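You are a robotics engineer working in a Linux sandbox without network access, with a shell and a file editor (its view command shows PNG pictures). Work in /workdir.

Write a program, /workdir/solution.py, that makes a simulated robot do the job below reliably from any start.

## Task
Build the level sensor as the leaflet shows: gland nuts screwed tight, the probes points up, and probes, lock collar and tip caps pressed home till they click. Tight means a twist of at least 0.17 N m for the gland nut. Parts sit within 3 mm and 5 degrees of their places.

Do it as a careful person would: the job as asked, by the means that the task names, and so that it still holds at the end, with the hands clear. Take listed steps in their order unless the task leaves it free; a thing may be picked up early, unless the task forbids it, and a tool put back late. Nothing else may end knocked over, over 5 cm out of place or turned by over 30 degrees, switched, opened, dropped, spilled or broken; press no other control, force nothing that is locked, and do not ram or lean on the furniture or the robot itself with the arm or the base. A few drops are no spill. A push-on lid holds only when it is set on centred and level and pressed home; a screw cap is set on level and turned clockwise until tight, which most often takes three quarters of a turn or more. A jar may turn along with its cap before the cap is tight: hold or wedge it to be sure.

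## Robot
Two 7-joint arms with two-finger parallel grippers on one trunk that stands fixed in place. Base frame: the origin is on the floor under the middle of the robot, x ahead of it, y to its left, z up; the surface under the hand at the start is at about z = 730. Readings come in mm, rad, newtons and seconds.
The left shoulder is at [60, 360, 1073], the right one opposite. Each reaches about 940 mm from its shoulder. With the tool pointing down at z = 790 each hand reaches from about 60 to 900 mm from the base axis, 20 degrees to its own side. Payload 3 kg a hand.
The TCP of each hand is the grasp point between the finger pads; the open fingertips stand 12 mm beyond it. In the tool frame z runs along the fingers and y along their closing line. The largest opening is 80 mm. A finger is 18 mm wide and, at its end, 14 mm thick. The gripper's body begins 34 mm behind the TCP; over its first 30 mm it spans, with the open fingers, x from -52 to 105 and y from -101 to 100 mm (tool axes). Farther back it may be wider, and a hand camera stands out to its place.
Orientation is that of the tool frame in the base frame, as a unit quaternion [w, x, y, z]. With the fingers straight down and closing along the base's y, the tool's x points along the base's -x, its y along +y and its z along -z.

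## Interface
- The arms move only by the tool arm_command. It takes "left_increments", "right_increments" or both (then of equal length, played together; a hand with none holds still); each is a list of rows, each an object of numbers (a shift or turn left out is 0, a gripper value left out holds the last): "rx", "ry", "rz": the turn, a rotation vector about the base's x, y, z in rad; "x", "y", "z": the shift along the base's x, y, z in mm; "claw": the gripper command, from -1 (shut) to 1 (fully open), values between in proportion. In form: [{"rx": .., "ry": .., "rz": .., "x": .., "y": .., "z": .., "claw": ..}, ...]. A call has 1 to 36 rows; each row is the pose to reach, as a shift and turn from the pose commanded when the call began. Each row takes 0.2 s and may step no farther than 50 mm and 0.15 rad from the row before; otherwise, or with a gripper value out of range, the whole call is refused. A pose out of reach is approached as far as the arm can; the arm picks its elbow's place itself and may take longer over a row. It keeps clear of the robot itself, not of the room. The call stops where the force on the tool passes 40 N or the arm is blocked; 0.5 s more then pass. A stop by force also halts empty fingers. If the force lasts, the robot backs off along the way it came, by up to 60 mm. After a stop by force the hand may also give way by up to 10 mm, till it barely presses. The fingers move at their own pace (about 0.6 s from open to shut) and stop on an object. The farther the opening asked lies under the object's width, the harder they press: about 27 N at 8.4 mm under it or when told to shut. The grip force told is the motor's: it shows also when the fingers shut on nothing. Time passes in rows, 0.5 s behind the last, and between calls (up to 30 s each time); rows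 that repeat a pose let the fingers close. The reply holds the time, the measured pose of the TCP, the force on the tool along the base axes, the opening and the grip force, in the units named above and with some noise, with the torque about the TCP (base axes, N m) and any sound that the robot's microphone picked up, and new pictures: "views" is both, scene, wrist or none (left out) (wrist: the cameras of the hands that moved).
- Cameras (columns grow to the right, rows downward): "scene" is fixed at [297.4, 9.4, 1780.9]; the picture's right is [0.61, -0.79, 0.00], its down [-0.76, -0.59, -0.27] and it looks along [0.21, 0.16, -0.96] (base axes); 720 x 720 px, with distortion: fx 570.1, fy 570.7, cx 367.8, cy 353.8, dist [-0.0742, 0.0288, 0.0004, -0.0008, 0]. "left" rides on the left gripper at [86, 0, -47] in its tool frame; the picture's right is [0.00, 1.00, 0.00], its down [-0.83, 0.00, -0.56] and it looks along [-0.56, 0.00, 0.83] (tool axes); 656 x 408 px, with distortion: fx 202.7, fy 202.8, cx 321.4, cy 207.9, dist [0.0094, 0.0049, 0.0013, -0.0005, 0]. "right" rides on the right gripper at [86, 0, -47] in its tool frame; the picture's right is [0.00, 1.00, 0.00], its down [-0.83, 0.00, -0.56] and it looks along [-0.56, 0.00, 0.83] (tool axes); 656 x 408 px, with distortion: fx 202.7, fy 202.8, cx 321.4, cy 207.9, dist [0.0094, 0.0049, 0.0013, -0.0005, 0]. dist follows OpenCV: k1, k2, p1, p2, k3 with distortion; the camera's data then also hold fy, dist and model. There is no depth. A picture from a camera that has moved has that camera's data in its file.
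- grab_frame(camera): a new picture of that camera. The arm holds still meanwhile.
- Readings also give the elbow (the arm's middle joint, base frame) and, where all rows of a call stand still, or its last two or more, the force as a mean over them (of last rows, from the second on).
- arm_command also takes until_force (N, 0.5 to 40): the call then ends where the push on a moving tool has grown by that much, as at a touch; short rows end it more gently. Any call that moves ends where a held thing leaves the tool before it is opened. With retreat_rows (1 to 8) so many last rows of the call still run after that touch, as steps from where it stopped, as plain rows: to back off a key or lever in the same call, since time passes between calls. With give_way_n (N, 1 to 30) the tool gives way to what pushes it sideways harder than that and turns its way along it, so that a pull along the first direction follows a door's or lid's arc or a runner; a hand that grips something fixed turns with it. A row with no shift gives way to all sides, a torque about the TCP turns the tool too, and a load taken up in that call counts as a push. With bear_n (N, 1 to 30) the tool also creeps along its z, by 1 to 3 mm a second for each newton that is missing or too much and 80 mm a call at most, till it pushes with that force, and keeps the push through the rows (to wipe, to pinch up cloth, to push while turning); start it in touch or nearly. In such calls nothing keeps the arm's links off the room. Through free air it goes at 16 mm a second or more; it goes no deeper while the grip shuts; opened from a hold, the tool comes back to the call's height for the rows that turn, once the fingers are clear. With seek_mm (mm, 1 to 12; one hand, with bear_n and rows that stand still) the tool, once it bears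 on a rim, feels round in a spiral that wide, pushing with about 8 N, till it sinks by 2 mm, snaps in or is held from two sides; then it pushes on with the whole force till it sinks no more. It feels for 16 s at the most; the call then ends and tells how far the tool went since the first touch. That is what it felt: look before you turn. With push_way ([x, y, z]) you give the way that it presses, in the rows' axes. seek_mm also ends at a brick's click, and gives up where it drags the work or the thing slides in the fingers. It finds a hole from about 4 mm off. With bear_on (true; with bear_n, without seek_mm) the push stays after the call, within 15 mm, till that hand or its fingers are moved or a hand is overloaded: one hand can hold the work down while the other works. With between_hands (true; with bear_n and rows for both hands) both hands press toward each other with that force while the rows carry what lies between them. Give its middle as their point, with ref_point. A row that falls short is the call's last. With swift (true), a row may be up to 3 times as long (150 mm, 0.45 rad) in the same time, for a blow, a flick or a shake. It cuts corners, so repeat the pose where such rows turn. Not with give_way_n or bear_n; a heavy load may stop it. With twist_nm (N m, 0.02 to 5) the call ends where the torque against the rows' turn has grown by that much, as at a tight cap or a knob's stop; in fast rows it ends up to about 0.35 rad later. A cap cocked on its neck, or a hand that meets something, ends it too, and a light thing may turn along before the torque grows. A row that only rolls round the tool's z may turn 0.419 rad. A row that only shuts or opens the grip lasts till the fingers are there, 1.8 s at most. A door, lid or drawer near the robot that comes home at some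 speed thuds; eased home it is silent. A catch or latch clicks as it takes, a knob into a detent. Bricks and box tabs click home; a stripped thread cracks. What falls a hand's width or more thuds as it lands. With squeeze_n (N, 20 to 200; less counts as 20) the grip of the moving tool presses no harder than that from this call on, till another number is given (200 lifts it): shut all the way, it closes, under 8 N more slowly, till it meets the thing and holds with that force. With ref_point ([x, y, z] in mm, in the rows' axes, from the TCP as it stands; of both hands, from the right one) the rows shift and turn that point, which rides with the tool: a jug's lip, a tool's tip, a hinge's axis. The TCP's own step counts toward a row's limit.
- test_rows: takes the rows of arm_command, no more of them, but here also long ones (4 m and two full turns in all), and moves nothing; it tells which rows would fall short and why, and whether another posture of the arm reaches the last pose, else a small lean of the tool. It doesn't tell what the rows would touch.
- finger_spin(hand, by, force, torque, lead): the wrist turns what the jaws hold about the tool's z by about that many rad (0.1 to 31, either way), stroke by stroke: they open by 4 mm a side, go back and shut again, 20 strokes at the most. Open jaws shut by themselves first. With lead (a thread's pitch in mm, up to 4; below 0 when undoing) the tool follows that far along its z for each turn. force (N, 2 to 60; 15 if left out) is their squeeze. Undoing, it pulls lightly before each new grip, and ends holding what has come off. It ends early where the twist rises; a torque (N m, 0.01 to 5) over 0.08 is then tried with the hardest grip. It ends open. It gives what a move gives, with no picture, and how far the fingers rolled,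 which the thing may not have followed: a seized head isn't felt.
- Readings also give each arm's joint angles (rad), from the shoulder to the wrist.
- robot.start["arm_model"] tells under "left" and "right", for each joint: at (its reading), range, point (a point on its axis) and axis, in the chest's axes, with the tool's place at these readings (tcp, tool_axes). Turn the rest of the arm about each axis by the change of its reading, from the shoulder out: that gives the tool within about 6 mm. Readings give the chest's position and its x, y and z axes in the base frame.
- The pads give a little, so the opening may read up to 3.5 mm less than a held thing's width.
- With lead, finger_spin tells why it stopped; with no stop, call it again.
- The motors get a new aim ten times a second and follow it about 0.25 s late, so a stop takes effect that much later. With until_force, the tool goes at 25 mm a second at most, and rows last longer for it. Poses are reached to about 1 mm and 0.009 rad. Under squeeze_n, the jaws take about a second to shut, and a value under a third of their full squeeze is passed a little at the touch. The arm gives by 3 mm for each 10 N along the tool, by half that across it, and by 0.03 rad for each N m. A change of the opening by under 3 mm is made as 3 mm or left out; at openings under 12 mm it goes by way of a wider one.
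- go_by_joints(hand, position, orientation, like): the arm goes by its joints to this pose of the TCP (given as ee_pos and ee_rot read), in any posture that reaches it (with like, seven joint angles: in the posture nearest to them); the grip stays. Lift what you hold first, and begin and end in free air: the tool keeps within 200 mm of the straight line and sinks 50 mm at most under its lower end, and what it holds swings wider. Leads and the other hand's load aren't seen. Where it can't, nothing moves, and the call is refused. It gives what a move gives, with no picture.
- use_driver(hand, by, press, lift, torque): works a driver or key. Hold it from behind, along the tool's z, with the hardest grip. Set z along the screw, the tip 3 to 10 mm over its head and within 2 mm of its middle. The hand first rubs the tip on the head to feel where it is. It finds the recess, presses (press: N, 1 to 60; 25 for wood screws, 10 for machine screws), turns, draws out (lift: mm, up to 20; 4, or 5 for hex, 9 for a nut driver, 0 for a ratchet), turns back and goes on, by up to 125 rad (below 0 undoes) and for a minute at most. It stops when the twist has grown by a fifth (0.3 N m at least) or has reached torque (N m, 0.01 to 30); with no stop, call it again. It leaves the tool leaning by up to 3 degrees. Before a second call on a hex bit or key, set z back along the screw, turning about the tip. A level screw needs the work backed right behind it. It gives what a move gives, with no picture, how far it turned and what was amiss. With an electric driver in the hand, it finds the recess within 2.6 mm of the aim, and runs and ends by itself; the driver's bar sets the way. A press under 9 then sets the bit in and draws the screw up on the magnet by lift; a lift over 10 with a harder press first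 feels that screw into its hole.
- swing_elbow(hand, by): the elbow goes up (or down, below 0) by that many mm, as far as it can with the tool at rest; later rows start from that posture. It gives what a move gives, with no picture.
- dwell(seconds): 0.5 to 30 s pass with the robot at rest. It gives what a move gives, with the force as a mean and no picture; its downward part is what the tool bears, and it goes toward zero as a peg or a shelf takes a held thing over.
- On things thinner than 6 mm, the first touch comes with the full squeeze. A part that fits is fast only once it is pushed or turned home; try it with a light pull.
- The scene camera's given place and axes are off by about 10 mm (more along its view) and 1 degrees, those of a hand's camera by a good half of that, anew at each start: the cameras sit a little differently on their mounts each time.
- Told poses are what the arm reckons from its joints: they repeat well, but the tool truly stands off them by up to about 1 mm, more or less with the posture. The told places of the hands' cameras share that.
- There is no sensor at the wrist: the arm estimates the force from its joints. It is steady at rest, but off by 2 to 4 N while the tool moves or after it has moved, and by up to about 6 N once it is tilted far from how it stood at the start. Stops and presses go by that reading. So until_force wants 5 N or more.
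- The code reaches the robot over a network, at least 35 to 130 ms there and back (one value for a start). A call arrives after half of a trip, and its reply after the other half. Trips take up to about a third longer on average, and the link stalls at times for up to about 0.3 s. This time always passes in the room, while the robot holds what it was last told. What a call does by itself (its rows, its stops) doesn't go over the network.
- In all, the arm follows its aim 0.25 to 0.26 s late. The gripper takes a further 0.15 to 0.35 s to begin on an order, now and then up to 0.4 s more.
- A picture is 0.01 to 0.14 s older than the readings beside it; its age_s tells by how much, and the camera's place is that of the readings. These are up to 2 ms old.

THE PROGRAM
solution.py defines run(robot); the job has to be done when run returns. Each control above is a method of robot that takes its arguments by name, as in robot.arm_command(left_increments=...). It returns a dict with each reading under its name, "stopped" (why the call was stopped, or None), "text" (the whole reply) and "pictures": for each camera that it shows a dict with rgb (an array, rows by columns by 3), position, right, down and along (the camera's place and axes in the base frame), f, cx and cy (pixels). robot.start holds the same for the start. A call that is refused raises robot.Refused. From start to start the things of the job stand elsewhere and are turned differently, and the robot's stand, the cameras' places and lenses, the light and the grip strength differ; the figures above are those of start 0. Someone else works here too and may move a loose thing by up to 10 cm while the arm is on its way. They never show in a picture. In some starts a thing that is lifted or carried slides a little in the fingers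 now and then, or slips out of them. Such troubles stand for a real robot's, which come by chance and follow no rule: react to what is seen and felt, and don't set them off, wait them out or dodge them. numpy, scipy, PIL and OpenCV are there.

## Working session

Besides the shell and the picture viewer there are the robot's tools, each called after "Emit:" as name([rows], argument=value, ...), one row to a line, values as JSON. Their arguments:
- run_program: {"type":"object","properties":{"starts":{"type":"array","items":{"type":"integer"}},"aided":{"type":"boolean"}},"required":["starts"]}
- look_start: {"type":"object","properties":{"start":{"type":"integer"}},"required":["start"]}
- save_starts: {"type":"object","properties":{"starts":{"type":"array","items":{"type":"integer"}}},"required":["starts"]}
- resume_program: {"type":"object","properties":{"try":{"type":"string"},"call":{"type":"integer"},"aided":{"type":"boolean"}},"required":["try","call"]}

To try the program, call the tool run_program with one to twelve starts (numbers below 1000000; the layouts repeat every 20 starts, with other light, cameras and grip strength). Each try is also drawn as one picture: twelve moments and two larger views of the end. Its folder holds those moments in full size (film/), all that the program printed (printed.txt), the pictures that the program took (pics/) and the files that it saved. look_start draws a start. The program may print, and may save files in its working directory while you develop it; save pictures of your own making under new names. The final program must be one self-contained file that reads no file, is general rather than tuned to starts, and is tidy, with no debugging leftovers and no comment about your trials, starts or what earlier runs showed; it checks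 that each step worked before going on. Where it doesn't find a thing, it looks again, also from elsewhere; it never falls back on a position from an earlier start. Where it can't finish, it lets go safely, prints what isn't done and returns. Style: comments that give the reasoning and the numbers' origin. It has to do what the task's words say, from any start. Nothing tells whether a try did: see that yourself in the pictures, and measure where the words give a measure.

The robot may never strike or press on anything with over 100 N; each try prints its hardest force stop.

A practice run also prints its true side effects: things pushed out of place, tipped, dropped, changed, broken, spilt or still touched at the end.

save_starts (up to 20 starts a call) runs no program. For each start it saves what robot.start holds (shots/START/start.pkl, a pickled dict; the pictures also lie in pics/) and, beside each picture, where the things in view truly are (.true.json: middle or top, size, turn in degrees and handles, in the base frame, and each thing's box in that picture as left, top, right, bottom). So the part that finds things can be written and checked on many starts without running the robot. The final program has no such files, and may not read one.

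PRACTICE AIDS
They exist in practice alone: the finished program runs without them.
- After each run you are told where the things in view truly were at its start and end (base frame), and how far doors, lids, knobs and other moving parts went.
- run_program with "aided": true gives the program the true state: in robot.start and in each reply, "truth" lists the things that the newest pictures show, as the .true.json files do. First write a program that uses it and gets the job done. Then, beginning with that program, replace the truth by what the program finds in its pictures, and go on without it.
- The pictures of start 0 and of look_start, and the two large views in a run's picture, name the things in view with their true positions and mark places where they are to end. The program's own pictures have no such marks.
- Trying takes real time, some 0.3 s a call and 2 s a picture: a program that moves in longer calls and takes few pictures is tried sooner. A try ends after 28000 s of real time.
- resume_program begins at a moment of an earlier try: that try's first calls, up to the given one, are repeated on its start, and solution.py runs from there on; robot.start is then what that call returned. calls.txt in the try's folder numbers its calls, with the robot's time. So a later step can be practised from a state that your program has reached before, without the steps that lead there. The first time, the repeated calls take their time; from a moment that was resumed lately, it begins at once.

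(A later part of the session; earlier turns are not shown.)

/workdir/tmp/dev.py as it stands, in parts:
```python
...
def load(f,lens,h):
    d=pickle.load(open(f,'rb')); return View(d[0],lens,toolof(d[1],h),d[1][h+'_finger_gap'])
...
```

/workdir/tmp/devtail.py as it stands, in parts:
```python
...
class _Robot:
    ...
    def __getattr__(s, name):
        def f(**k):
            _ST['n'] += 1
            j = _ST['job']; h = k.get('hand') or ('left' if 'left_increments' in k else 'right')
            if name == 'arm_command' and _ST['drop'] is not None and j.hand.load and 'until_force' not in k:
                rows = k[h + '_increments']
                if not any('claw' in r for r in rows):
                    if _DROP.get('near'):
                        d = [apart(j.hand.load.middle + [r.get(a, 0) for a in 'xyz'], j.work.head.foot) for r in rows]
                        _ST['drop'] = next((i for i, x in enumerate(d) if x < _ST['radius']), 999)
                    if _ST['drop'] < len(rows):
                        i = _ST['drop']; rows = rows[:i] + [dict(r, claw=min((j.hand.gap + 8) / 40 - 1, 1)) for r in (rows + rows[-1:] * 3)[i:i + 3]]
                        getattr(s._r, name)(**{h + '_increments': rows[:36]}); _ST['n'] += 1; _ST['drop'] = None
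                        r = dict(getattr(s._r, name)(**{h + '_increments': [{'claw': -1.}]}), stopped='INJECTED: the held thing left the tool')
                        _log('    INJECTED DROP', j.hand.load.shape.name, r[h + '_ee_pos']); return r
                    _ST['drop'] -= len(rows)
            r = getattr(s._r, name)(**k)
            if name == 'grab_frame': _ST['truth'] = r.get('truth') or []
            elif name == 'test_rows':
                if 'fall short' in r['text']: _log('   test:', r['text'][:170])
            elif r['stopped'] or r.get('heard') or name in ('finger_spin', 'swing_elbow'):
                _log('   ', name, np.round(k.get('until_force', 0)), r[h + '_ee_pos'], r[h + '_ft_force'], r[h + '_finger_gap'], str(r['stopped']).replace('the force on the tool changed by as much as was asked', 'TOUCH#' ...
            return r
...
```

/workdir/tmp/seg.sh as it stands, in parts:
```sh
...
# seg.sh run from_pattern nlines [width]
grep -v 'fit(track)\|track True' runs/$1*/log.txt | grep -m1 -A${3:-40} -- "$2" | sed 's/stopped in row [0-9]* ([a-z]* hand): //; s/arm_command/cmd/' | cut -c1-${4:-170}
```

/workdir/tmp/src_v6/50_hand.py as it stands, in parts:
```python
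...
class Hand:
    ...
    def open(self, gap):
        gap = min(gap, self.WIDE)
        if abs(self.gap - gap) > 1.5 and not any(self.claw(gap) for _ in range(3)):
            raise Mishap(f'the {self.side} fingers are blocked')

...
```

```bash
cd /workdir && grep -v "test:\|look v\|fit(\|plan \|track " runs/032_start122/log.txt | awk '/== lock collar/{f=1} f' | cut -c1-170 | sed 's/stopped in row/r/; s/arm_command//' | head -190
```

```text
1359.0 #806 == lock collar in the middle go 0 
1374.0 #818   best 0.71 lock collar [ 559.  -103.7  744. ] t0 
1374.0 #818   pick lock collar [ 559.  -103.7  744. ] t0 
1383.8 #827   take lock collar [ 559.7 -104.2  744. ] t0 right gap 14.0 stance [ 559.2 -104.1  753.9] -10 -0 0 grip [-0.4  0.  14.9] up -0
1383.8 #827   offer 
1390.8 #832   regard steady 0.55 z 0.55 free 0.56 dfoot [ 0.  -0.1 -0. ] dlean -0.0 
1390.8 #832     INJECTED ASKEW 8
1397.6 #837   click 
1397.6 #838      8 [470.5, 178.3, 964.6] [0.3, 0.3, 0.8] 14.0 r 3 (right hand): TOUCH  
1400.3 #840   draws_probe False 
1401.1 #841 MISHAP in click the lock collar in the middle did not click
1401.1 #841 == lock collar in the middle go 1 
1401.1 #841   offer 
1403.8 #846   regard steady 0.30 z 0.29 free 0.58 dfoot [ 4.8  0.1 -3.7] dlean 0.0 
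1407.8 #851      6 [467.8, 183.3, 980.9] [-0.2, 1.3, 3.1] 14.0 r 6 (right hand): TOUCH  
1413.1 #856      6 [467.9, 184.8, 981.0] [0.8, 1.1, 2.8] 14.0 r 4 (right hand): TOUCH  
1418.1 #861      6 [468.4, 182.5, 980.5] [-0.1, 1.0, 3.3] 14.0 r 5 (right hand): TOUCH  
1423.2 #866      6 [465.1, 184.4, 980.9] [-0.7, 0.1, 2.2] 14.0 r 5 (right hand): TOUCH  
1428.3 #871      6 [469.0, 183.1, 980.5] [0.9, 1.2, 2.9] 14.0 r 5 (right hand): TOUCH  
1433.4 #876      6 [465.7, 185.7, 980.9] [0.8, 1.8, 1.6] 14.0 r 5 (right hand): TOUCH  
1438.4 #881      6 [467.2, 180.3, 980.3] [0.0, 1.7, 2.3] 14.0 r 5 (right hand): TOUCH  
1443.5 #886      6 [469.5, 185.0, 980.6] [2.2, 0.8, 2.5] 14.0 r 5 (right hand): TOUCH  
1450.5 #891   click 
1450.5 #892      8 [470.0, 180.4, 965.7] [-0.2, 2.0, 1.2] 14.0 r 3 (right hand): TOUCH  
1454.1 #895   draws_probe False 
1454.9 #896 MISHAP in click the lock collar in the middle did not click
1454.9 #896 == lock collar in the middle go 2 
1454.9 #896   set_down 
1462.0 #901      6 [424.4, -258.2, 745.7] [1.2, 1.3, 1.2] 14.0 r 10 (right hand): TOUCH  
1466.0 #902   release [ 424.6 -257.9  745.6] 90 -9
1466.0 #902 == lock collar in the middle go 3 
1474.8 #907     swing_elbow 0 [468.5, 205.0, 1019.7] [0.4, 0.5, 1.2] 80.0 None  
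1479.5 #911   found_in None clicks 3 0
1483.2 #914     swing_elbow 0 [399.6, -254.1, 985.3] [1.1, 1.0, 1.2] 80.0 None  
1491.6 #919     swing_elbow 0 [424.7, -236.1, 764.5] [0.6, 2.0, 0.5] 80.0 None  
1495.9 #923     swing_elbow 0 [448.8, -254.7, 764.9] [1.5, 1.1, 1.6] 80.0 None  
1497.4 #924   best 0.79 lock collar [ 424.3 -257.6  735. ] t0 
1497.4 #924   pick lock collar [ 424.3 -257.6  735. ] t0 
1508.5 #933   take lock collar [ 424.4 -257.8  735. ] t0 right gap 14.8 stance [ 424.8 -256.7  743.8] 70 12 -0 grip [-1.7  0.  13.7] up 12
1508.5 #933   offer 
1516.1 #938   regard steady 0.74 z 0.73 free 0.75 dfoot [-0.3 -0.1 -0.1] dlean 0.0 
1516.1 #938     INJECTED ASKEW -11
1523.0 #943   click 
1523.0 #944      8 [466.4, 183.8, 965.3] [0.1, 1.2, -1.3] 14.8 r 3 (right hand): TOUCH  
1524.2 #945      0 [466.1, 182.8, 972.6] [0.9, 1.2, 1.9] 14.8 None pop 
1525.6 #945   draws_probe True 
1525.6 #946      8 [466.6, 183.0, 970.1] [1.4, 1.4, 0.5] 14.8 r 3 (right hand): TOUCH  
1528.7 #947   release [465.8 182.2 971.1] 120 23
1528.7 #947 == lock collar in the middle go 4 
1535.9 #955   found_in (array([ 0.1, -0.7,  0. ]), 't0.1', '') clicks 3 1
1540.8 #958     swing_elbow 0 [329.7, -379.1, 1100.1] [-0.1, 0.2, 1.8] 80.0 None  
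1548.8 #964   pick lock collar [468.1 179.2 938. ] t0 
1561.1 #974   take lock collar [469.3 180.8 938. ] t0 left gap 14.8 stance [469.5 180.9 947.7] 20 -0 -0 grip [ 0.3  0.  14.7] up -0
1561.1 #974   click 
1561.1 #975      18.0 [469.9, 180.4, 946.4] [-0.5, -0.3, 1.4] 14.8 r 6 (left hand): TOUCH snap 
1564.1 #976   release [469.1 180.9 946.5] 20 -0
1564.1 #976 == lock collar in the middle go 5 
1571.5 #984 DONE lock collar in the middle
1571.5 #984 == lock collar in the middle go 0 DOUBTED
1571.5 #984   pick lock collar [468.  178.3 938. ] t0 
1581.8 #994   take lock collar [469.2 179.4 938. ] t0 left gap 14.4 stance [469.1 179.5 947.1] -50 -0 0 grip [-0.1  0.  14.1] up -0
1581.8 #994   click 
1581.8 #995      18.0 [469.3, 179.3, 946.9] [-1.7, -1.1, 2.5] 14.0 r 6 (left hand): TOUCH  
1585.5 #997      8.0 [469.3, 179.3, 946.7] [-2.1, -1.4, 3.6] 14.0 r 4 (left hand): TOUCH  
1587.9 #998   release [469.  179.4 946.5] -50 -0
1587.9 #998 == lock collar in the middle go 1 
1595.0 #1006 DONE lock collar in the middle
1595.0 #1006 == probe on the outer stud go 0 DOUBTED
1595.0 #1006   pick probe [513.8 179.  865. ] t0 
1606.6 #1016   take probe [515.1 178.7 865. ] t0 left gap 3.1 stance [514.9 178.7 945.2] -70 -0 0 grip [  0.5   0.  179.7] up -0
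1606.6 #1016   click 
1608.3 #1018      8.0 [516.1, 178.2, 945.1] [-1.0, -2.3, 3.2] 3.1 r 4 (left hand): TOUCH  
1613.7 #1021   release [515.9 177.8 944.9] -70 -0
1613.7 #1021 == probe on the outer stud go 1 
1621.7 #1029 DONE probe on the outer stud
1621.7 #1029 == probe in the middle go 0 DOUBTED
1621.7 #1029   pick probe [467.9 178.6 865. ] t0 
1633.3 #1039   take probe [469.3 178.8 865. ] t0 left gap 3.1 stance [468.8 179.  956.5] -60 0 0 grip [ -0.8   0.  191. ] up 0
1633.3 #1039   click 
1635.0 #1041      8.0 [469.1, 178.8, 955.6] [-0.7, -0.8, 5.1] 3.1 r 3 (left hand): TOUCH  
1640.7 #1044   release [468.9 179.  955.1] -60 0
1640.7 #1044 == probe in the middle go 1 
1648.2 #1052 DONE probe in the middle
1648.2 #1052 == probe at the cable gland go 0 DOUBTED
1648.2 #1052   pick probe [422.2 178.1 865. ] t0 
1660.4 #1062   take probe [422.8 177.6 865. ] t0 left gap 3.1 stance [422.8 177.  946. ] -70 -0 0 grip [  1.2   0.  180.5] up -0
1660.4 #1062   click 
1660.4 #1063      18.0 [423.2, 176.8, 945.8] [0.6, 0.2, 3.3] 3.1 r 6 (left hand): TOUCH  
1664.2 #1065      11.0 [424.3, 177.0, 945.9] [-2.1, 0.1, 5.7] 3.1 r 5 (left hand): TOUCH  
1667.1 #1066   release [424.2 176.5 945.8] -70 -0
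1667.1 #1066 == probe at the cable gland go 1 
1674.4 #1074 DONE probe at the cable gland
1674.4 #1074 STATE 13
1674.4 #1074 == tip cap at the cable gland go 0 
1697.6 #1092   best 0.75 tip cap [464.7 -65.1 744.8] t90 err [-0.3 -0.1 -0.2] truetilt 90
1697.6 #1092   pick tip cap [464.7 -65.1 744.8] t90 
1706.6 #1096     swing_elbow 0 [462.9, -54.4, 777.3] [0.4, 1.1, 0.3] 16.4 None  
1708.5 #1097 MISHAP in pick the tip cap is no longer where it was
1708.5 #1097 == tip cap at the cable gland go 1 
1718.9 #1105   found_in None clicks 4 1
1731.8 #1115   best 0.75 tip cap [ 526.3 -118.6  744.8] t90 err [-0.7  0.4 -0.2] truetilt 88
1731.8 #1115   pick tip cap [ 526.3 -118.6  744.8] t90 
1741.7 #1119     swing_elbow 0 [526.1, -119.3, 773.3] [1.0, 0.4, 0.8] 23.8 None  
1746.9 #1123   take tip cap [ 526.1 -119.1  744.8] t90 right gap 10.5 stance [ 526.3 -118.6  751.6] 69 -0 0 grip [11.6  0.   6.8] up -90
1746.9 #1123   offer 
1754.7 #1127     swing_elbow 0 [417.0, 182.5, 996.4] [-1.8, -1.0, -3.2] 10.5 None  
1756.9 #1129   regard steady 0.65 z 0.64 free 0.68 dfoot [-0.  -0.1 -1. ] dlean 0.0 err [-1.1  1.  -2. ] truetilt 2
1756.9 #1129     INJECTED ASKEW -10
1763.3 #1134   click 
1763.3 #1135      18.0 [418.3, 181.9, 961.2] [-2.8, 1.2, -0.4] 10.5 r 12 (right hand): TOUCH  
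1768.2 #1137      10.0 [419.3, 180.5, 959.8] [-2.9, -0.6, 0.3] 10.5 r 5 (right hand): TOUCH  
1769.8 #1138      0 [419.5, 180.1, 966.7] [-2.8, -1.2, -2.7] 10.5 None pop 
1770.5 #1138   draws_probe True err [  0.7   0.2 -23.6] truetilt 2
1770.5 #1139      18.0 [419.3, 180.7, 959.5] [-0.6, 0.3, 12.6] 10.5 None snap 
1772.9 #1140      8.0 [419.2, 181.4, 959.6] [-0.2, 0.1, -1.3] 10.5 r 4 (right hand): TOUCH  
1778.5 #1143   release [419.2 181.  959.5] -30 -81
1778.5 #1143 == tip cap at the cable gland go 2 
1787.9 #1151   found_in (array([-2. ,  0.1, -0.6]), 't1.5', 'err [-0.4  0.5 -0.1] truetilt 3') clicks 5 2
1793.7 #1154     swing_elbow 0 [330.5, -379.7, 1099.7] [1.6, 0.8, 0.5] 80.0 None  
1801.6 #1160   pick tip cap [424.6 175.4 959.9] t2 
1812.3 #1170   take tip cap [425.9 178.6 959.9] t2 left gap 10.9 stance [425.3 178.9 967.9] -20 -0 -0 grip [-0.3  0.  19. ] up -2
1812.3 #1170   click 
1812.3 #1171      18.0 [424.9, 178.3, 967.8] [-2.4, -3.0, 2.9] 10.9 r 6 (left hand): TOUCH snap 
1815.2 #1172   release [425.2 178.9 967.8] -20 -0
1815.2 #1172 == tip cap at the cable gland go 3 
1822.3 #1180 DONE tip cap at the cable gland
1822.3 #1180 == tip cap at the cable gland go 0 DOUBTED
1838.8 #1191     swing_elbow 0 [329.7, -379.6, 1099.7] [1.4, 1.0, 0.8] 80.0 None  
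1846.7 #1197   pick tip cap [422.5 175.9 960.5] t0 
1856.3 #1207   take tip cap [423.  177.2 960.5] t0 left gap 10.9 stance [423.  178.1 967.6] -90 -0 0 grip [-0.8  0.  18.1] up -0
1856.3 #1207   click 
1856.3 #1208      18.0 [423.1, 178.0, 967.6] [1.1, -1.3, 2.3] 10.9 r 6 (left hand): TOUCH  
1860.0 #1210      8.0 [423.2, 177.8, 967.1] [1.1, -1.7, 1.7] 11.3 r 3 (left hand): TOUCH pop 
1861.2 #1211      0 [423.1, 177.9, 967.0] [1.2, -1.8, 1.6] 21.1 None snap 
1862.3 #1211   release [423.1 177.9 967. ] -90 -0
1862.3 #1211 == tip cap at the cable gland go 1 
1869.5 #1219 DONE tip cap at the cable gland
1869.5 #1219 == tip cap at the cable gland go 0 DOUBTED
1886.8 #1230     swing_elbow 0 [329.8, -379.7, 1100.5] [0.3, 0.7, 0.4] 80.0 None  
1894.6 #1236   pick tip cap [421.7 176.1 960.5] t0 
1903.3 #1245   take tip cap [423.1 177.3 960.5] t0 left gap 10.9 stance [422.9 177.8 969.7] -60 0 -0 grip [-0.6  0.  20.2] up 0
1903.3 #1245   click 
1903.3 #1246      18.0 [423.0, 177.8, 969.7] [0.2, 1.9, 2.5] 10.9 r 6 (left hand): TOUCH  
1906.9 #1248      8.0 [423.3, 177.2, 970.2] [-0.1, 0.4, 4.4] 10.9 r 4 (left hand): TOUCH pop 
1909.7 #1249   release [423.3 177.2 970.2] -60 0
1909.7 #1249 == tip cap at the cable gland go 1 
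1916.7 #1257 DONE tip cap at the cable gland
1916.7 #1257 == tip cap at the cable gland go 0 DOUBTED
1933.6 #1268     swing_elbow 0 [330.6, -379.9, 1100.3] [-0.3, 0.4, 0.3] 80.0 None  
1941.6 #1274   pick tip cap [422.5 175.6 960.5] t0 
1951.0 #1284   take tip cap [423.8 175.8 960.5] t0 left gap 10.9 stance [423.2 177.3 968.4] -70 0 0 grip [-1.7  0.  18.9] up 0
1951.0 #1284   click 
1951.0 #1285      18.0 [423.2, 177.6, 967.4] [1.2, 1.4, 2.7] 10.9 r 6 (left hand): TOUCH snap 
1954.2 #1286   release [423.2 177.6 967.4] -70 0
1954.2 #1286 == tip cap at the cable gland go 1 
1961.1 #1294 DONE tip cap at the cable gland
1961.1 #1294 == lock collar in the middle go 0 DOUBTED
1961.1 #1294   pick lock collar [468.3 176.8 938. ] t0 
1972.3 #1304   take lock collar [468.3 176.9 938. ] t0 left gap 14.0 stance [468.7 176.5 947.8] -50 -0 -0 grip [ 0.6  0.  14.8] up -0
1972.3 #1304   click 
1972.3 #1305      18.0 [468.8, 176.5, 947.8] [-0.6, -0.1, 2.9] 14.0 r 6 (left hand): TOUCH  
1974.0 #1306      22.0 [468.9, 176.5, 947.7] [-0.7, 0.2, 2.4] 14.0 r 6 (left hand): TOUCH  
1979.8 #1309   release [468.9 176.5 947.6] -50 -0
1979.8 #1309 == lock collar in the middle go 1 
1986.9 #1317 DONE lock collar in the middle
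1986.9 #1317 == probe on the outer stud go 0 DOUBTED
1986.9 #1317   pick probe [513.1 176.9 865. ] t0 
1999.2 #1327   take probe [514.2 176.4 865. ] t0 left gap 3.1 stance [513.5 176.9 945.5] -40 -0 0 grip [ -0.6   0.  180. ] up -0
1999.2 #1327   click 
1999.2 #1328      18.0 [514.9, 176.5, 945.7] [1.0, -0.3, 2.1] 3.1 r 6 (left hand): TOUCH  
2003.0 #1330      10.0 [515.5, 176.0, 945.6] [0.3, 0.0, 3.3] 3.1 r 4 (left hand): TOUCH  
2006.0 #1331   release [515.5 175.9 945.6] -40 -0
2006.0 #1331 == probe on the outer stud go 1 
2013.5 #1339 DONE probe on the outer stud
2013.5 #1339 == probe in the middle go 0 DOUBTED
2013.5 #1339   pick probe [467.2 176.2 865. ] t0 
2025.2 #1349   take probe [468.8 176.7 865. ] t0 left gap 3.1 stance [468.2 176.8 955.3] -60 -0 0 grip [ -0.2   0.  189.8] up -0
2025.2 #1349   click 
2025.2 #1350      18.0 [468.4, 176.7, 955.6] [-0.6, 0.1, 5.8] 3.1 r 6 (left hand): TOUCH  
2027.2 #1351      21.0 [468.5, 176.8, 955.6] [-0.9, 0.2, 6.4] 3.1 r 6 (left hand): TOUCH  
2033.2 #1354   release [468.4 176.8 955.1] -60 -0
2033.2 #1354 == probe in the middle go 1 
2040.5 #1362 DONE probe in the middle
2040.5 #1362 STATE 14
2040.5 #1362 == tip cap in the middle go 0 
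2063.4 #1377     swing_elbow 0 [545.7, -188.5, 773.1] [0.3, 0.9, 1.3] 80.0 None  
2067.7 #1381     swing_elbow 0 [527.8, -213.0, 773.3] [1.2, -0.3, 0.4] 80.0 None  
2069.0 #1382   best 0.72 tip cap [ 519.7 -188.7  740.4] t127 err [-0.3  0.3  0.4] truetilt 127
2069.0 #1382   pick tip cap [ 519.7 -188.7  740.4] t127 
2080.2 #1387     swing_elbow 0 [520.0, -189.5, 774.8] [0.3, 0.3, 0.6] 23.8 None  
```

```bash
cd /workdir && grep -v "test:" runs/032_start111/log.txt | awk '/STATE 7/{f=1} f' | cut -c1-190 | sed 's/stopped in row/r/; s/arm_command//; s/(the readings.*//' | head -75
```

```text
1014.0 #550 STATE 7
1014.0 #550 == probe on the outer stud go 0 
1019.5 #554   look v095 left [575.  353.2 833.7] -15 0 q [-0.2  0.3  0.2  2.3 -0.1  0.5 -0.2]
1022.7 #557   look v096 left [550.8 335.5 832.7] -90 -0 q [-0.4  0.3  0.4  2.4 -0.3  0.5 -1.3]
1025.8 #560   look v097 left [526.6 353.8 833.4] -165 -0 q [-0.7  0.3  0.7  2.5 -0.5  0.5 -2.5]
1025.8 #560   best 0.56 probe [550.4 359.4 738. ] t95 err [ 0.4 -0.6 -1. ] truetilt 94
1029.4 #564   look v098 left [568.5 437.4 780.8] -150 -0 q [-0.7  0.5  0.5  2.3 -0.6  0.4 -2.4]
1032.6 #567   look v099 left [597.3 426.1 781.1] -75 0 q [-0.4  0.5  0.2  2.2 -0.3  0.4 -1.2]
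1036.2 #571   look v100 left [505.2 287.7 832.4] -75 -0 q [-0.2  0.2  0.4  2.6 -0.2  0.4 -1. ]
1044.7 #576   look v101 left [531.6 281.  830.8] 30 -0 q [-0.3  0.3  0.4  2.5 -0.3  0.4  0.9]
1044.7 #576   ends 1.25 probe [550.4 359.4 738. ] t95 err [ 0.4 -0.6 -1. ] truetilt 94 
1044.7 #576   plan left probe 154 18
1044.7 #576   plan right probe 0 inf
1044.7 #576   pick probe [550.4 359.4 738. ] t95 
1054.5 #583   look v102 left [550.4 359.  764.6] 66 -0 q [-0.2  0.5  0.1  2.4 -0.3  0.3  1.3]
1054.5 #583     fit(pick) 0.65 probe d [0.8 1.2 0. ] 
1059.7 #587   take probe [551.3 360.5 738. ] t95 left gap 2.5 stance [551.6 361.2 741.7] 66 -0 0 grip [-98.4   0.   -4. ] up 94
1059.7 #587   offer 
1070.7 #592   look v103 left [424.2 170.3 911.6] -90 94 q [ 0.4  0.8  0.6  1.9 -1.   2.3 -0.2]
1070.7 #592   regard steady 0.05 z 0.00 free 0.00 dfoot [-0.   0.2  0.2] dlean -0.0 err [-45.6   0.1  47.6] truetilt 0
1072.0 #593 MISHAP in offer the probe hangs askew in the fingers
1072.0 #593 == probe on the outer stud go 1 
1072.0 #593   set_down 
1072.0 #595      0 [647.6, 230.6, 933.1] [-3.6, 0.3, 4.8] 3.2 r 23 (left hand): the force on the tool passed its limit at 44 N 
1079.7 #596 MISHAP in follow the left arm was stopped: r 23 (left hand): the force on the tool passed its limit at 44 N 
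1079.7 #596 == probe on the outer stud go 2 
1079.7 #596   set_down 
1079.7 #598      0 [659.2, 232.7, 931.8] [-3.2, 0.8, 5.5] 3.2 r 4 (left hand): the force on the tool passed its limit at 45 N 
1083.6 #599 MISHAP in follow the left arm was stopped: r 4 (left hand): the force on the tool passed its limit at 45 N 
1083.6 #599 == probe on the outer stud go 3 
1083.6 #599   set_down 
1083.6 #601      0 [692.4, 241.3, 931.8] [-3.8, -0.7, 5.9] 3.0 r 4 (left hand): the force on the tool passed its limit at 62 N 
1087.5 #602 MISHAP in follow the left arm was stopped: r 4 (left hand): the force on the tool passed its limit at 62 N 
1087.5 #602 == probe on the outer stud go 4 
1087.5 #602   set_down 
1087.5 #604      0 [706.2, 241.8, 931.2] [-5.0, 1.3, 7.3] 3.0 r 4 (left hand): the force on the tool passed its limit at 55 N 
1091.3 #605 MISHAP in follow the left arm was stopped: r 4 (left hand): the force on the tool passed its limit at 55 N 
1091.3 #605 == probe on the outer stud go 5 
1091.3 #605   set_down 
1091.3 #607      0 [713.3, 241.2, 930.8] [-6.2, 3.0, 4.7] 3.0 r 4 (left hand): the force on the tool passed its limit at 41 N 
1095.4 #608 MISHAP in follow the left arm was stopped: r 4 (left hand): the force on the tool passed its limit at 41 N 
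1095.4 #608 == probe on the outer stud go 6 
1095.4 #608   set_down 
1095.4 #610      0 [715.9, 242.6, 930.7] [-3.4, 0.4, 5.1] 3.0 r 4 (left hand): the force on the tool passed its limit at 46 N 
1099.5 #611 MISHAP in follow the left arm was stopped: r 4 (left hand): the force on the tool passed its limit at 46 N 
1099.5 #611 == probe on the outer stud go 7 
1099.5 #611   set_down 
1099.5 #613      0 [718.9, 244.1, 930.9] [-2.1, 0.7, 5.6] 3.0 r 4 (left hand): the force on the tool passed its limit at 45 N 
1103.6 #614 MISHAP in follow the left arm was stopped: r 4 (left hand): the force on the tool passed its limit at 45 N 
1103.6 #614 == probe on the outer stud go 8 
1103.6 #614   set_down 
1105.5 #617     swing_elbow 0 [717.8, 253.2, 931.7] [-0.7, -4.0, 5.0] 3.0 None  
1106.3 #618      0 [720.5, 249.0, 931.1] [-2.9, -2.2, 4.1] 3.0 r 3 (left hand): the force on the tool passed its limit at 42 N 
1109.5 #619 MISHAP in follow the left arm was stopped: r 3 (left hand): the force on the tool passed its limit at 42 N 
1109.5 #619 == probe on the outer stud go 9 
1109.5 #619   set_down 
1111.5 #622     swing_elbow 0 [717.4, 254.5, 931.8] [-1.3, -3.8, 7.5] 3.0 None  
1112.4 #623      0 [720.8, 249.9, 930.9] [-3.8, -0.7, 5.7] 3.0 r 3 (left hand): the force on the tool passed its limit at 62 N 
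1115.6 #624 MISHAP in follow the left arm was stopped: r 3 (left hand): the force on the tool passed its limit at 62 N 
1115.6 #624 == probe on the outer stud go 10 
1115.6 #624   set_down 
1117.7 #627     swing_elbow 0 [718.0, 254.2, 931.7] [0.8, -3.6, 5.0] 3.0 None  
1118.5 #628      0 [720.9, 250.7, 930.8] [-3.6, -3.3, 3.0] 3.0 r 3 (left hand): the force on the tool passed its limit at 45 N 
1121.7 #629 MISHAP in follow the left arm was stopped: r 3 (left hand): the force on the tool passed its limit at 45 N 
1121.7 #629 == probe on the outer stud go 11 
1121.7 #629   set_down 
1121.7 #631      0 [723.2, 248.8, 930.4] [-3.0, 1.9, 6.5] 3.0 r 4 (left hand): the force on the tool passed its limit at 56 N 
1126.0 #632 MISHAP in follow the left arm was stopped: r 4 (left hand): the force on the tool passed its limit at 56 N 
1126.0 #632 == probe on the outer stud go 12 
1126.0 #632   set_down 
1126.0 #634      0 [724.4, 250.7, 930.5] [-3.2, 0.9, 4.7] 3.0 r 4 (left hand): the force on the tool passed its limit at 52 N 
1130.5 #635 MISHAP in follow the left arm was stopped: r 4 (left hand): the force on the tool passed its limit at 52 N 
1130.5 #635 == probe on the outer stud go 13 
1130.5 #635   set_down 
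1130.5 #637      0 [725.6, 250.2, 930.5] [-2.7, -0.5, 5.9] 3.2 r 4 (left hand): the force on the tool passed its limit at 57 N 
```

```bash
cd /workdir && grep -v "test:\|look v\|fit(\|plan \|track \|swing" runs/032_start122/log.txt | awk '/STATE 14/{f=1} f' | cut -c1-150 | sed 's/stopped in row/r/; s/arm_command//' | head -50; echo; grep -v "test:\|look v\|fit(\|plan \|track \|swing" runs/032_start101/log.txt | grep -B6 -A6 "slipped" | cut -c1-170 | head -40; grep -h -A12 "draws_probe True" runs/032_start1{03,13}/log.txt | grep -v "test:\|look v\|fit(\|plan \|track \|swing" | cut -c1-140 | head -40
```

```text
2040.5 #1362 STATE 14
2040.5 #1362 == tip cap in the middle go 0 
2069.0 #1382   best 0.72 tip cap [ 519.7 -188.7  740.4] t127 err [-0.3  0.3  0.4] truetilt 127
2069.0 #1382   pick tip cap [ 519.7 -188.7  740.4] t127 
2087.2 #1393   take tip cap [ 520.  -189.1  740.4] t127 right gap 10.1 stance [ 520.  -189.3  753.2] 109 -20 -0 grip [-6.4  0.   9. ] up 106
2087.2 #1393   set_down 
2094.8 #1399      6 [424.2, -265.5, 746.5] [-0.3, 1.5, 0.9] 10.1 r 9 (right hand): TOUCH  
2098.3 #1400   release [ 424.2 -265.5  746.4] 120 17
2098.3 #1400 == tip cap in the middle go 1 
2098.3 #1400   found_in None clicks 8 4
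2115.7 #1414   best 0.80 tip cap [ 427.4 -273.   735.8] t90 err [-0.6  0.  -0.2] truetilt 88
2115.7 #1414   pick tip cap [ 427.4 -273.   735.8] t90 
2130.5 #1424   take tip cap [ 427.5 -273.   735.8] t90 right gap 10.9 stance [ 430.9 -279.   745.9] -60 48 0 grip [ 4.4  0.  20.1] up -42
2130.5 #1424   offer 
2139.5 #1429   regard steady 0.51 z 0.64 free 0.75 dfoot [0.2 0.1 0.3] dlean 0.0 err [-0.3  1.6 -0.2] truetilt 2
2139.5 #1429     INJECTED ASKEW -11
2145.9 #1434   click 
2146.7 #1436      19.0 [468.6, 170.7, 969.3] [0.3, 2.6, 15.3] 10.9 None snap 
2151.5 #1438   release [468.4 170.6 968.9] 91 -32
2151.5 #1438 == tip cap in the middle go 2 
2159.5 #1446 DONE tip cap in the middle
2159.5 #1446 STATE 15
2159.5 #1446 == tip cap on the outer stud go 0 
2174.7 #1458   best 0.07 tip cap [435.6 -62.5 744.8] t90 err [ -3.4 -71.5  -0.2] truetilt 88
2174.7 #1458 MISHAP in build_in the tip cap is not where it was
2174.7 #1458 == tip cap on the outer stud go 1 
2174.7 #1458   search tip cap [464.7 -65.1 744.8] t90 
2193.1 #1478   best 0.83 tip cap [438.2   9.2 744.8] t90 err [-0.8  0.2 -0.2] truetilt 88
2193.1 #1478   best 0.05 tip cap [298.8 -57.1 741. ] t0 err [-140.2  -66.1   -4. ] truetilt 88
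2193.1 #1478   best 0.00 tip cap [305.4 -38.9 741. ] t0 err [-133.6  -47.9   -4. ] truetilt 88
2193.1 #1478   best 0.00 tip cap [295.7 -19.6 735.8] t90 err [-143.3  -28.6   -9.2] truetilt 88
2193.1 #1478   best 0.04 tip cap [297.1 -81.5 741. ] t0 err [-141.9  -90.5   -4. ] truetilt 88
2205.4 #1489   best 0.67 tip cap [438.8   9.2 744.8] t90 err [-0.2  0.2 -0.2] truetilt 88
2214.7 #1496   found_in None clicks 9 4
2232.0 #1506   pick tip cap [438.8   9.2 744.8] t90 
2248.7 #1521   take tip cap [437.8   8.1 744.8] t90 left gap 11.3 stance [437.9   9.7 753.6] -92 -12 -0 grip [-10.5   0.   11.3] up 78
2248.7 #1521   offer 
2255.7 #1526   regard steady 0.00 z 0.36 free 0.61 dfoot [-1.3 -0.2 -2.5] dlean -0.0 err [-0.2 -0.  -2.2] truetilt 2
2262.0 #1531   click 
2262.0 #1532      18.0 [514.3, 171.2, 960.8] [6.1, -0.1, 20.6] 10.9 None snap 
2267.0 #1534   release [514.3 171.3 960.8] -89 78
2267.0 #1534 == tip cap on the outer stud go 2 
2276.6 #1542 DONE tip cap on the outer stud
2279.7 #1544 END

 206.4 #165 == gland nut at the cable gland go 0 
 216.9 #176   best 0.70 gland nut [477.8  82.7 748. ] t0 err [-0.2 -0.3  0. ] truetilt 0
 216.9 #176   pick gland nut [477.8  82.7 748. ] t0 
 232.5 #186   take gland nut [477.4  82.6 748. ] t0 left gap 22.8 stance [476.9  83.2 757. ] -50 -0 -0 grip [-0.7  0.  18. ] up -0
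 232.5 #186   offer 
 233.6 #189     arm_command 0 [475.2, 165.9, 830.5] [-0.8, -1.6, -1.0] 0.0 stopped in row 6 (left hand): the held thing left the tool; the commanded pose is now the measu
 237.3 #190 MISHAP in follow the gland nut slipped out of the fingers
 237.3 #190 == gland nut at the cable gland go 1 
 237.3 #190   search gland nut [475.4 165.2 821.5] t0 
 260.2 #212   best 0.59 gland nut [510.7 131.2 739. ] t174 err [-0.3 -1.8  0. ] truetilt 180
 260.2 #212   best 0.17 gland nut [609.    9.3 753.2] t48 err [-105.   -50.7    5.2] truetilt 0
 260.2 #212   best 0.13 gland nut [612.1  61.7 755.2] t52 err [-101.9    1.7    7.2] truetilt 0
 260.2 #212   best 0.38 gland nut [509.6 131.7 741.8] t90 err [-1.4 -1.3  2.8] truetilt 180
--
 279.1 #230   found_in None clicks 0 0
 279.1 #230   pick gland nut [511. 132. 739.] t175 
 292.4 #240   take gland nut [511.2 132.  739. ] t175 left gap 22.8 stance [511.2 130.7 749.2] -90 24 0 grip [1.4 0.  2. ] up -152
 292.4 #240   set_down 
 292.4 #242     arm_command 0 [511.1, 130.4, 817.1] [0.0, 0.1, -0.9] 0.0 stopped in row 5 (left hand): the held thing left the tool; the commanded pose is now the measure
 294.1 #243     dwell 0 [329.9, -379.6, 1100.4] [-1.0, 0.6, 1.2] 80.2 None thud, thud, thud 
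 296.1 #243 MISHAP in set_down the gland nut slipped out of the fingers
 296.1 #243 == gland nut at the cable gland go 2 
 296.1 #243   search gland nut [511.1 131.7 806.9] t175 
 322.7 #264   best 0.28 gland nut [691.2 -41.7 750.8] t90 err [ -22.8 -101.7    2.8] truetilt 0
 322.7 #264   best 0.13 gland nut [618.7  21.5 751.4] t43 err [-95.3 -38.5   3.4] truetilt 0
 328.6 #270   found_in None clicks 0 0
 328.6 #270   search gland nut [511.1 131.7 806.9] t175 
1192.9 #674   draws_probe True 
1192.9 #675     arm_command 8 [470.0, 111.3, 969.4] [-0.5, 0.8, 1.9] 14.0 stopped in row 3 (right hand): TOUCH  
1195.3 #676   release [469.9 111.4 968.2] 120 8
1195.3 #676 == lock collar in the middle go 1 
1202.3 #684   found_in (array([ 0. , -0. ,  1.5]), 't0.1', '') clicks 3 1
1213.6 #692   pick lock collar [470.3 109.  939.5] t0 
--
1439.6 #874   draws_probe True err [  0.7   0.5 -13. ] truetilt 1
1440.6 #876     arm_command 16.0 [526.6, 103.9, 958.7] [1.5, -1.5, -2.2] 10.8 stopped in row 12 (right hand): TOUCH snap 
1445.4 #878     arm_command 7.0 [526.4, 103.6, 958.1] [0.2, 1.4, -3.4] 10.8 stopped in row 4 (right hand): TOUCH  
1447.8 #879   release [527.8 104.2 956.8] -30 114
1447.8 #879 == tip cap at the cable gland go 2 
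1458.4 #887   found_in (array([ 0.9, -0.5,  0.4]), 't0.1', 'err [ 0.9  0.6 -0.1] truetilt 0') clicks 5 2
--
2170.2 #1420   draws_probe True err [ -1.5   0.4 -12.5] truetilt 2
2171.0 #1422     arm_command 16.0 [424.9, 95.7, 966.3] [3.0, 3.1, 0.1] 10.8 stopped in row 12 (right hand): TOUCH snap 
2173.9 #1423     arm_command 22.0 [425.1, 95.8, 965.8] [2.8, 5.4, 0.2] 10.8 stopped in row 7 (right hand): TOUCH  
2180.7 #1426   release [425.1  96.  965.2] 90 -56
2180.7 #1426 == tip cap on the outer stud go 1 
2189.2 #1434   found_in (array([-0.5, -0.7,  0.8]), 't0.6', 'err [-0.4  0.8  0.3] truetilt 0') clicks 10 4
--
1292.8 #738   draws_probe True 
1292.8 #739     arm_command 8 [422.0, 171.1, 971.5] [-0.7, -0.4, 2.4] 14.3 stopped in row 3 (left hand): TOUCH  
1295.0 #740   release [420.7 171.3 970.6] -61 -2
1295.0 #740 == lock collar in the middle go 3 
1302.0 #748   found_in (array([0. , 0.5, 0.6]), 't0.1', '') clicks 3 1
1302.0 #748   pick lock collar [420.4 172.5 938.6] t0 
1315.5 #758   take lock collar [420.7 172.4 938.6] t0 left gap 15.1 stance [421.  172.3 947.3] -10 -0 0 grip [ 0.4  0.  13.7] up -0
--
1494.9 #899   draws_probe True err [ -0.9   0.  -21.3] truetilt 0
1494.9 #900     arm_command 17.0 [470.9, 168.5, 963.8] [0.1, -0.6, 3.4] 11.2 stopped in row 9 (right hand): TOUCH snap 
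1499.4 #902     arm_command 9.0 [470.9, 168.4, 961.3] [-1.6, 0.5, 2.9] 11.2 stopped in row 6 (right hand): TOUCH  
1502.5 #903   release [470.3 167.7 960.5] 134 -69
1502.5 #903 == tip cap at the cable gland go 1 
1511.6 #911   found_in (array([-0.7,  1.4, -0.7]), 't2.0', 'err [ 0.1 -0.2 -0.2] truetilt 4') clicks 5 2
```

```bash
cd /workdir && ls runs/032_start111/film runs/032_start111/pics | tail -22; python - <<'E'
import pickle,cv2,numpy as np,glob,os
d='runs/032_start111/'
ims=[]
for n in (102,103):
    v=pickle.load(open(d+'v%03d.pkl'%n,'rb'))
    im=cv2.imdecode(v['picture']['rgb'],1)[:,:,::-1]
    ims.append(cv2.resize(im[::-1,::-1],None,fx=1.5,fy=1.5,interpolation=cv2.INTER_CUBIC))
    print(n,[(t['name'],t['centre'],t['tilt']) for t in v['truth'] if 'probe' in t['name'] or 'head' in t['name']])
cv2.imwrite('tmp/a.png',np.vstack(ims))
E
```

```text
594_left.json
594_left.png
597_left.json
597_left.png
601_left.json
601_left.png
604_left.json
604_left.png
607_left.json
607_left.png
611_left.json
611_left.png
614_left.json
614_left.png
618_left.json
618_left.png
624_left.json
624_left.png
631_left.json
631_left.png
640_left.json
640_left.png
102 [('sensor head', [480.0, 174.0, 762.0], 0), ('ground probe', [470.0, 174.0, 865.0], 0), ('ground probe', [550.0, 360.0, 739.0], 94), ('ground probe', [517.0, 174.0, 867.0], 0)]
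103 [('sensor head', [480.0, 174.0, 762.0], 0), ('ground probe', [470.0, 174.0, 865.0], 0), ('ground probe', [423.0, 240.0, 871.0], 57), ('ground probe', [517.0, 174.0, 867.0], 0)]
```

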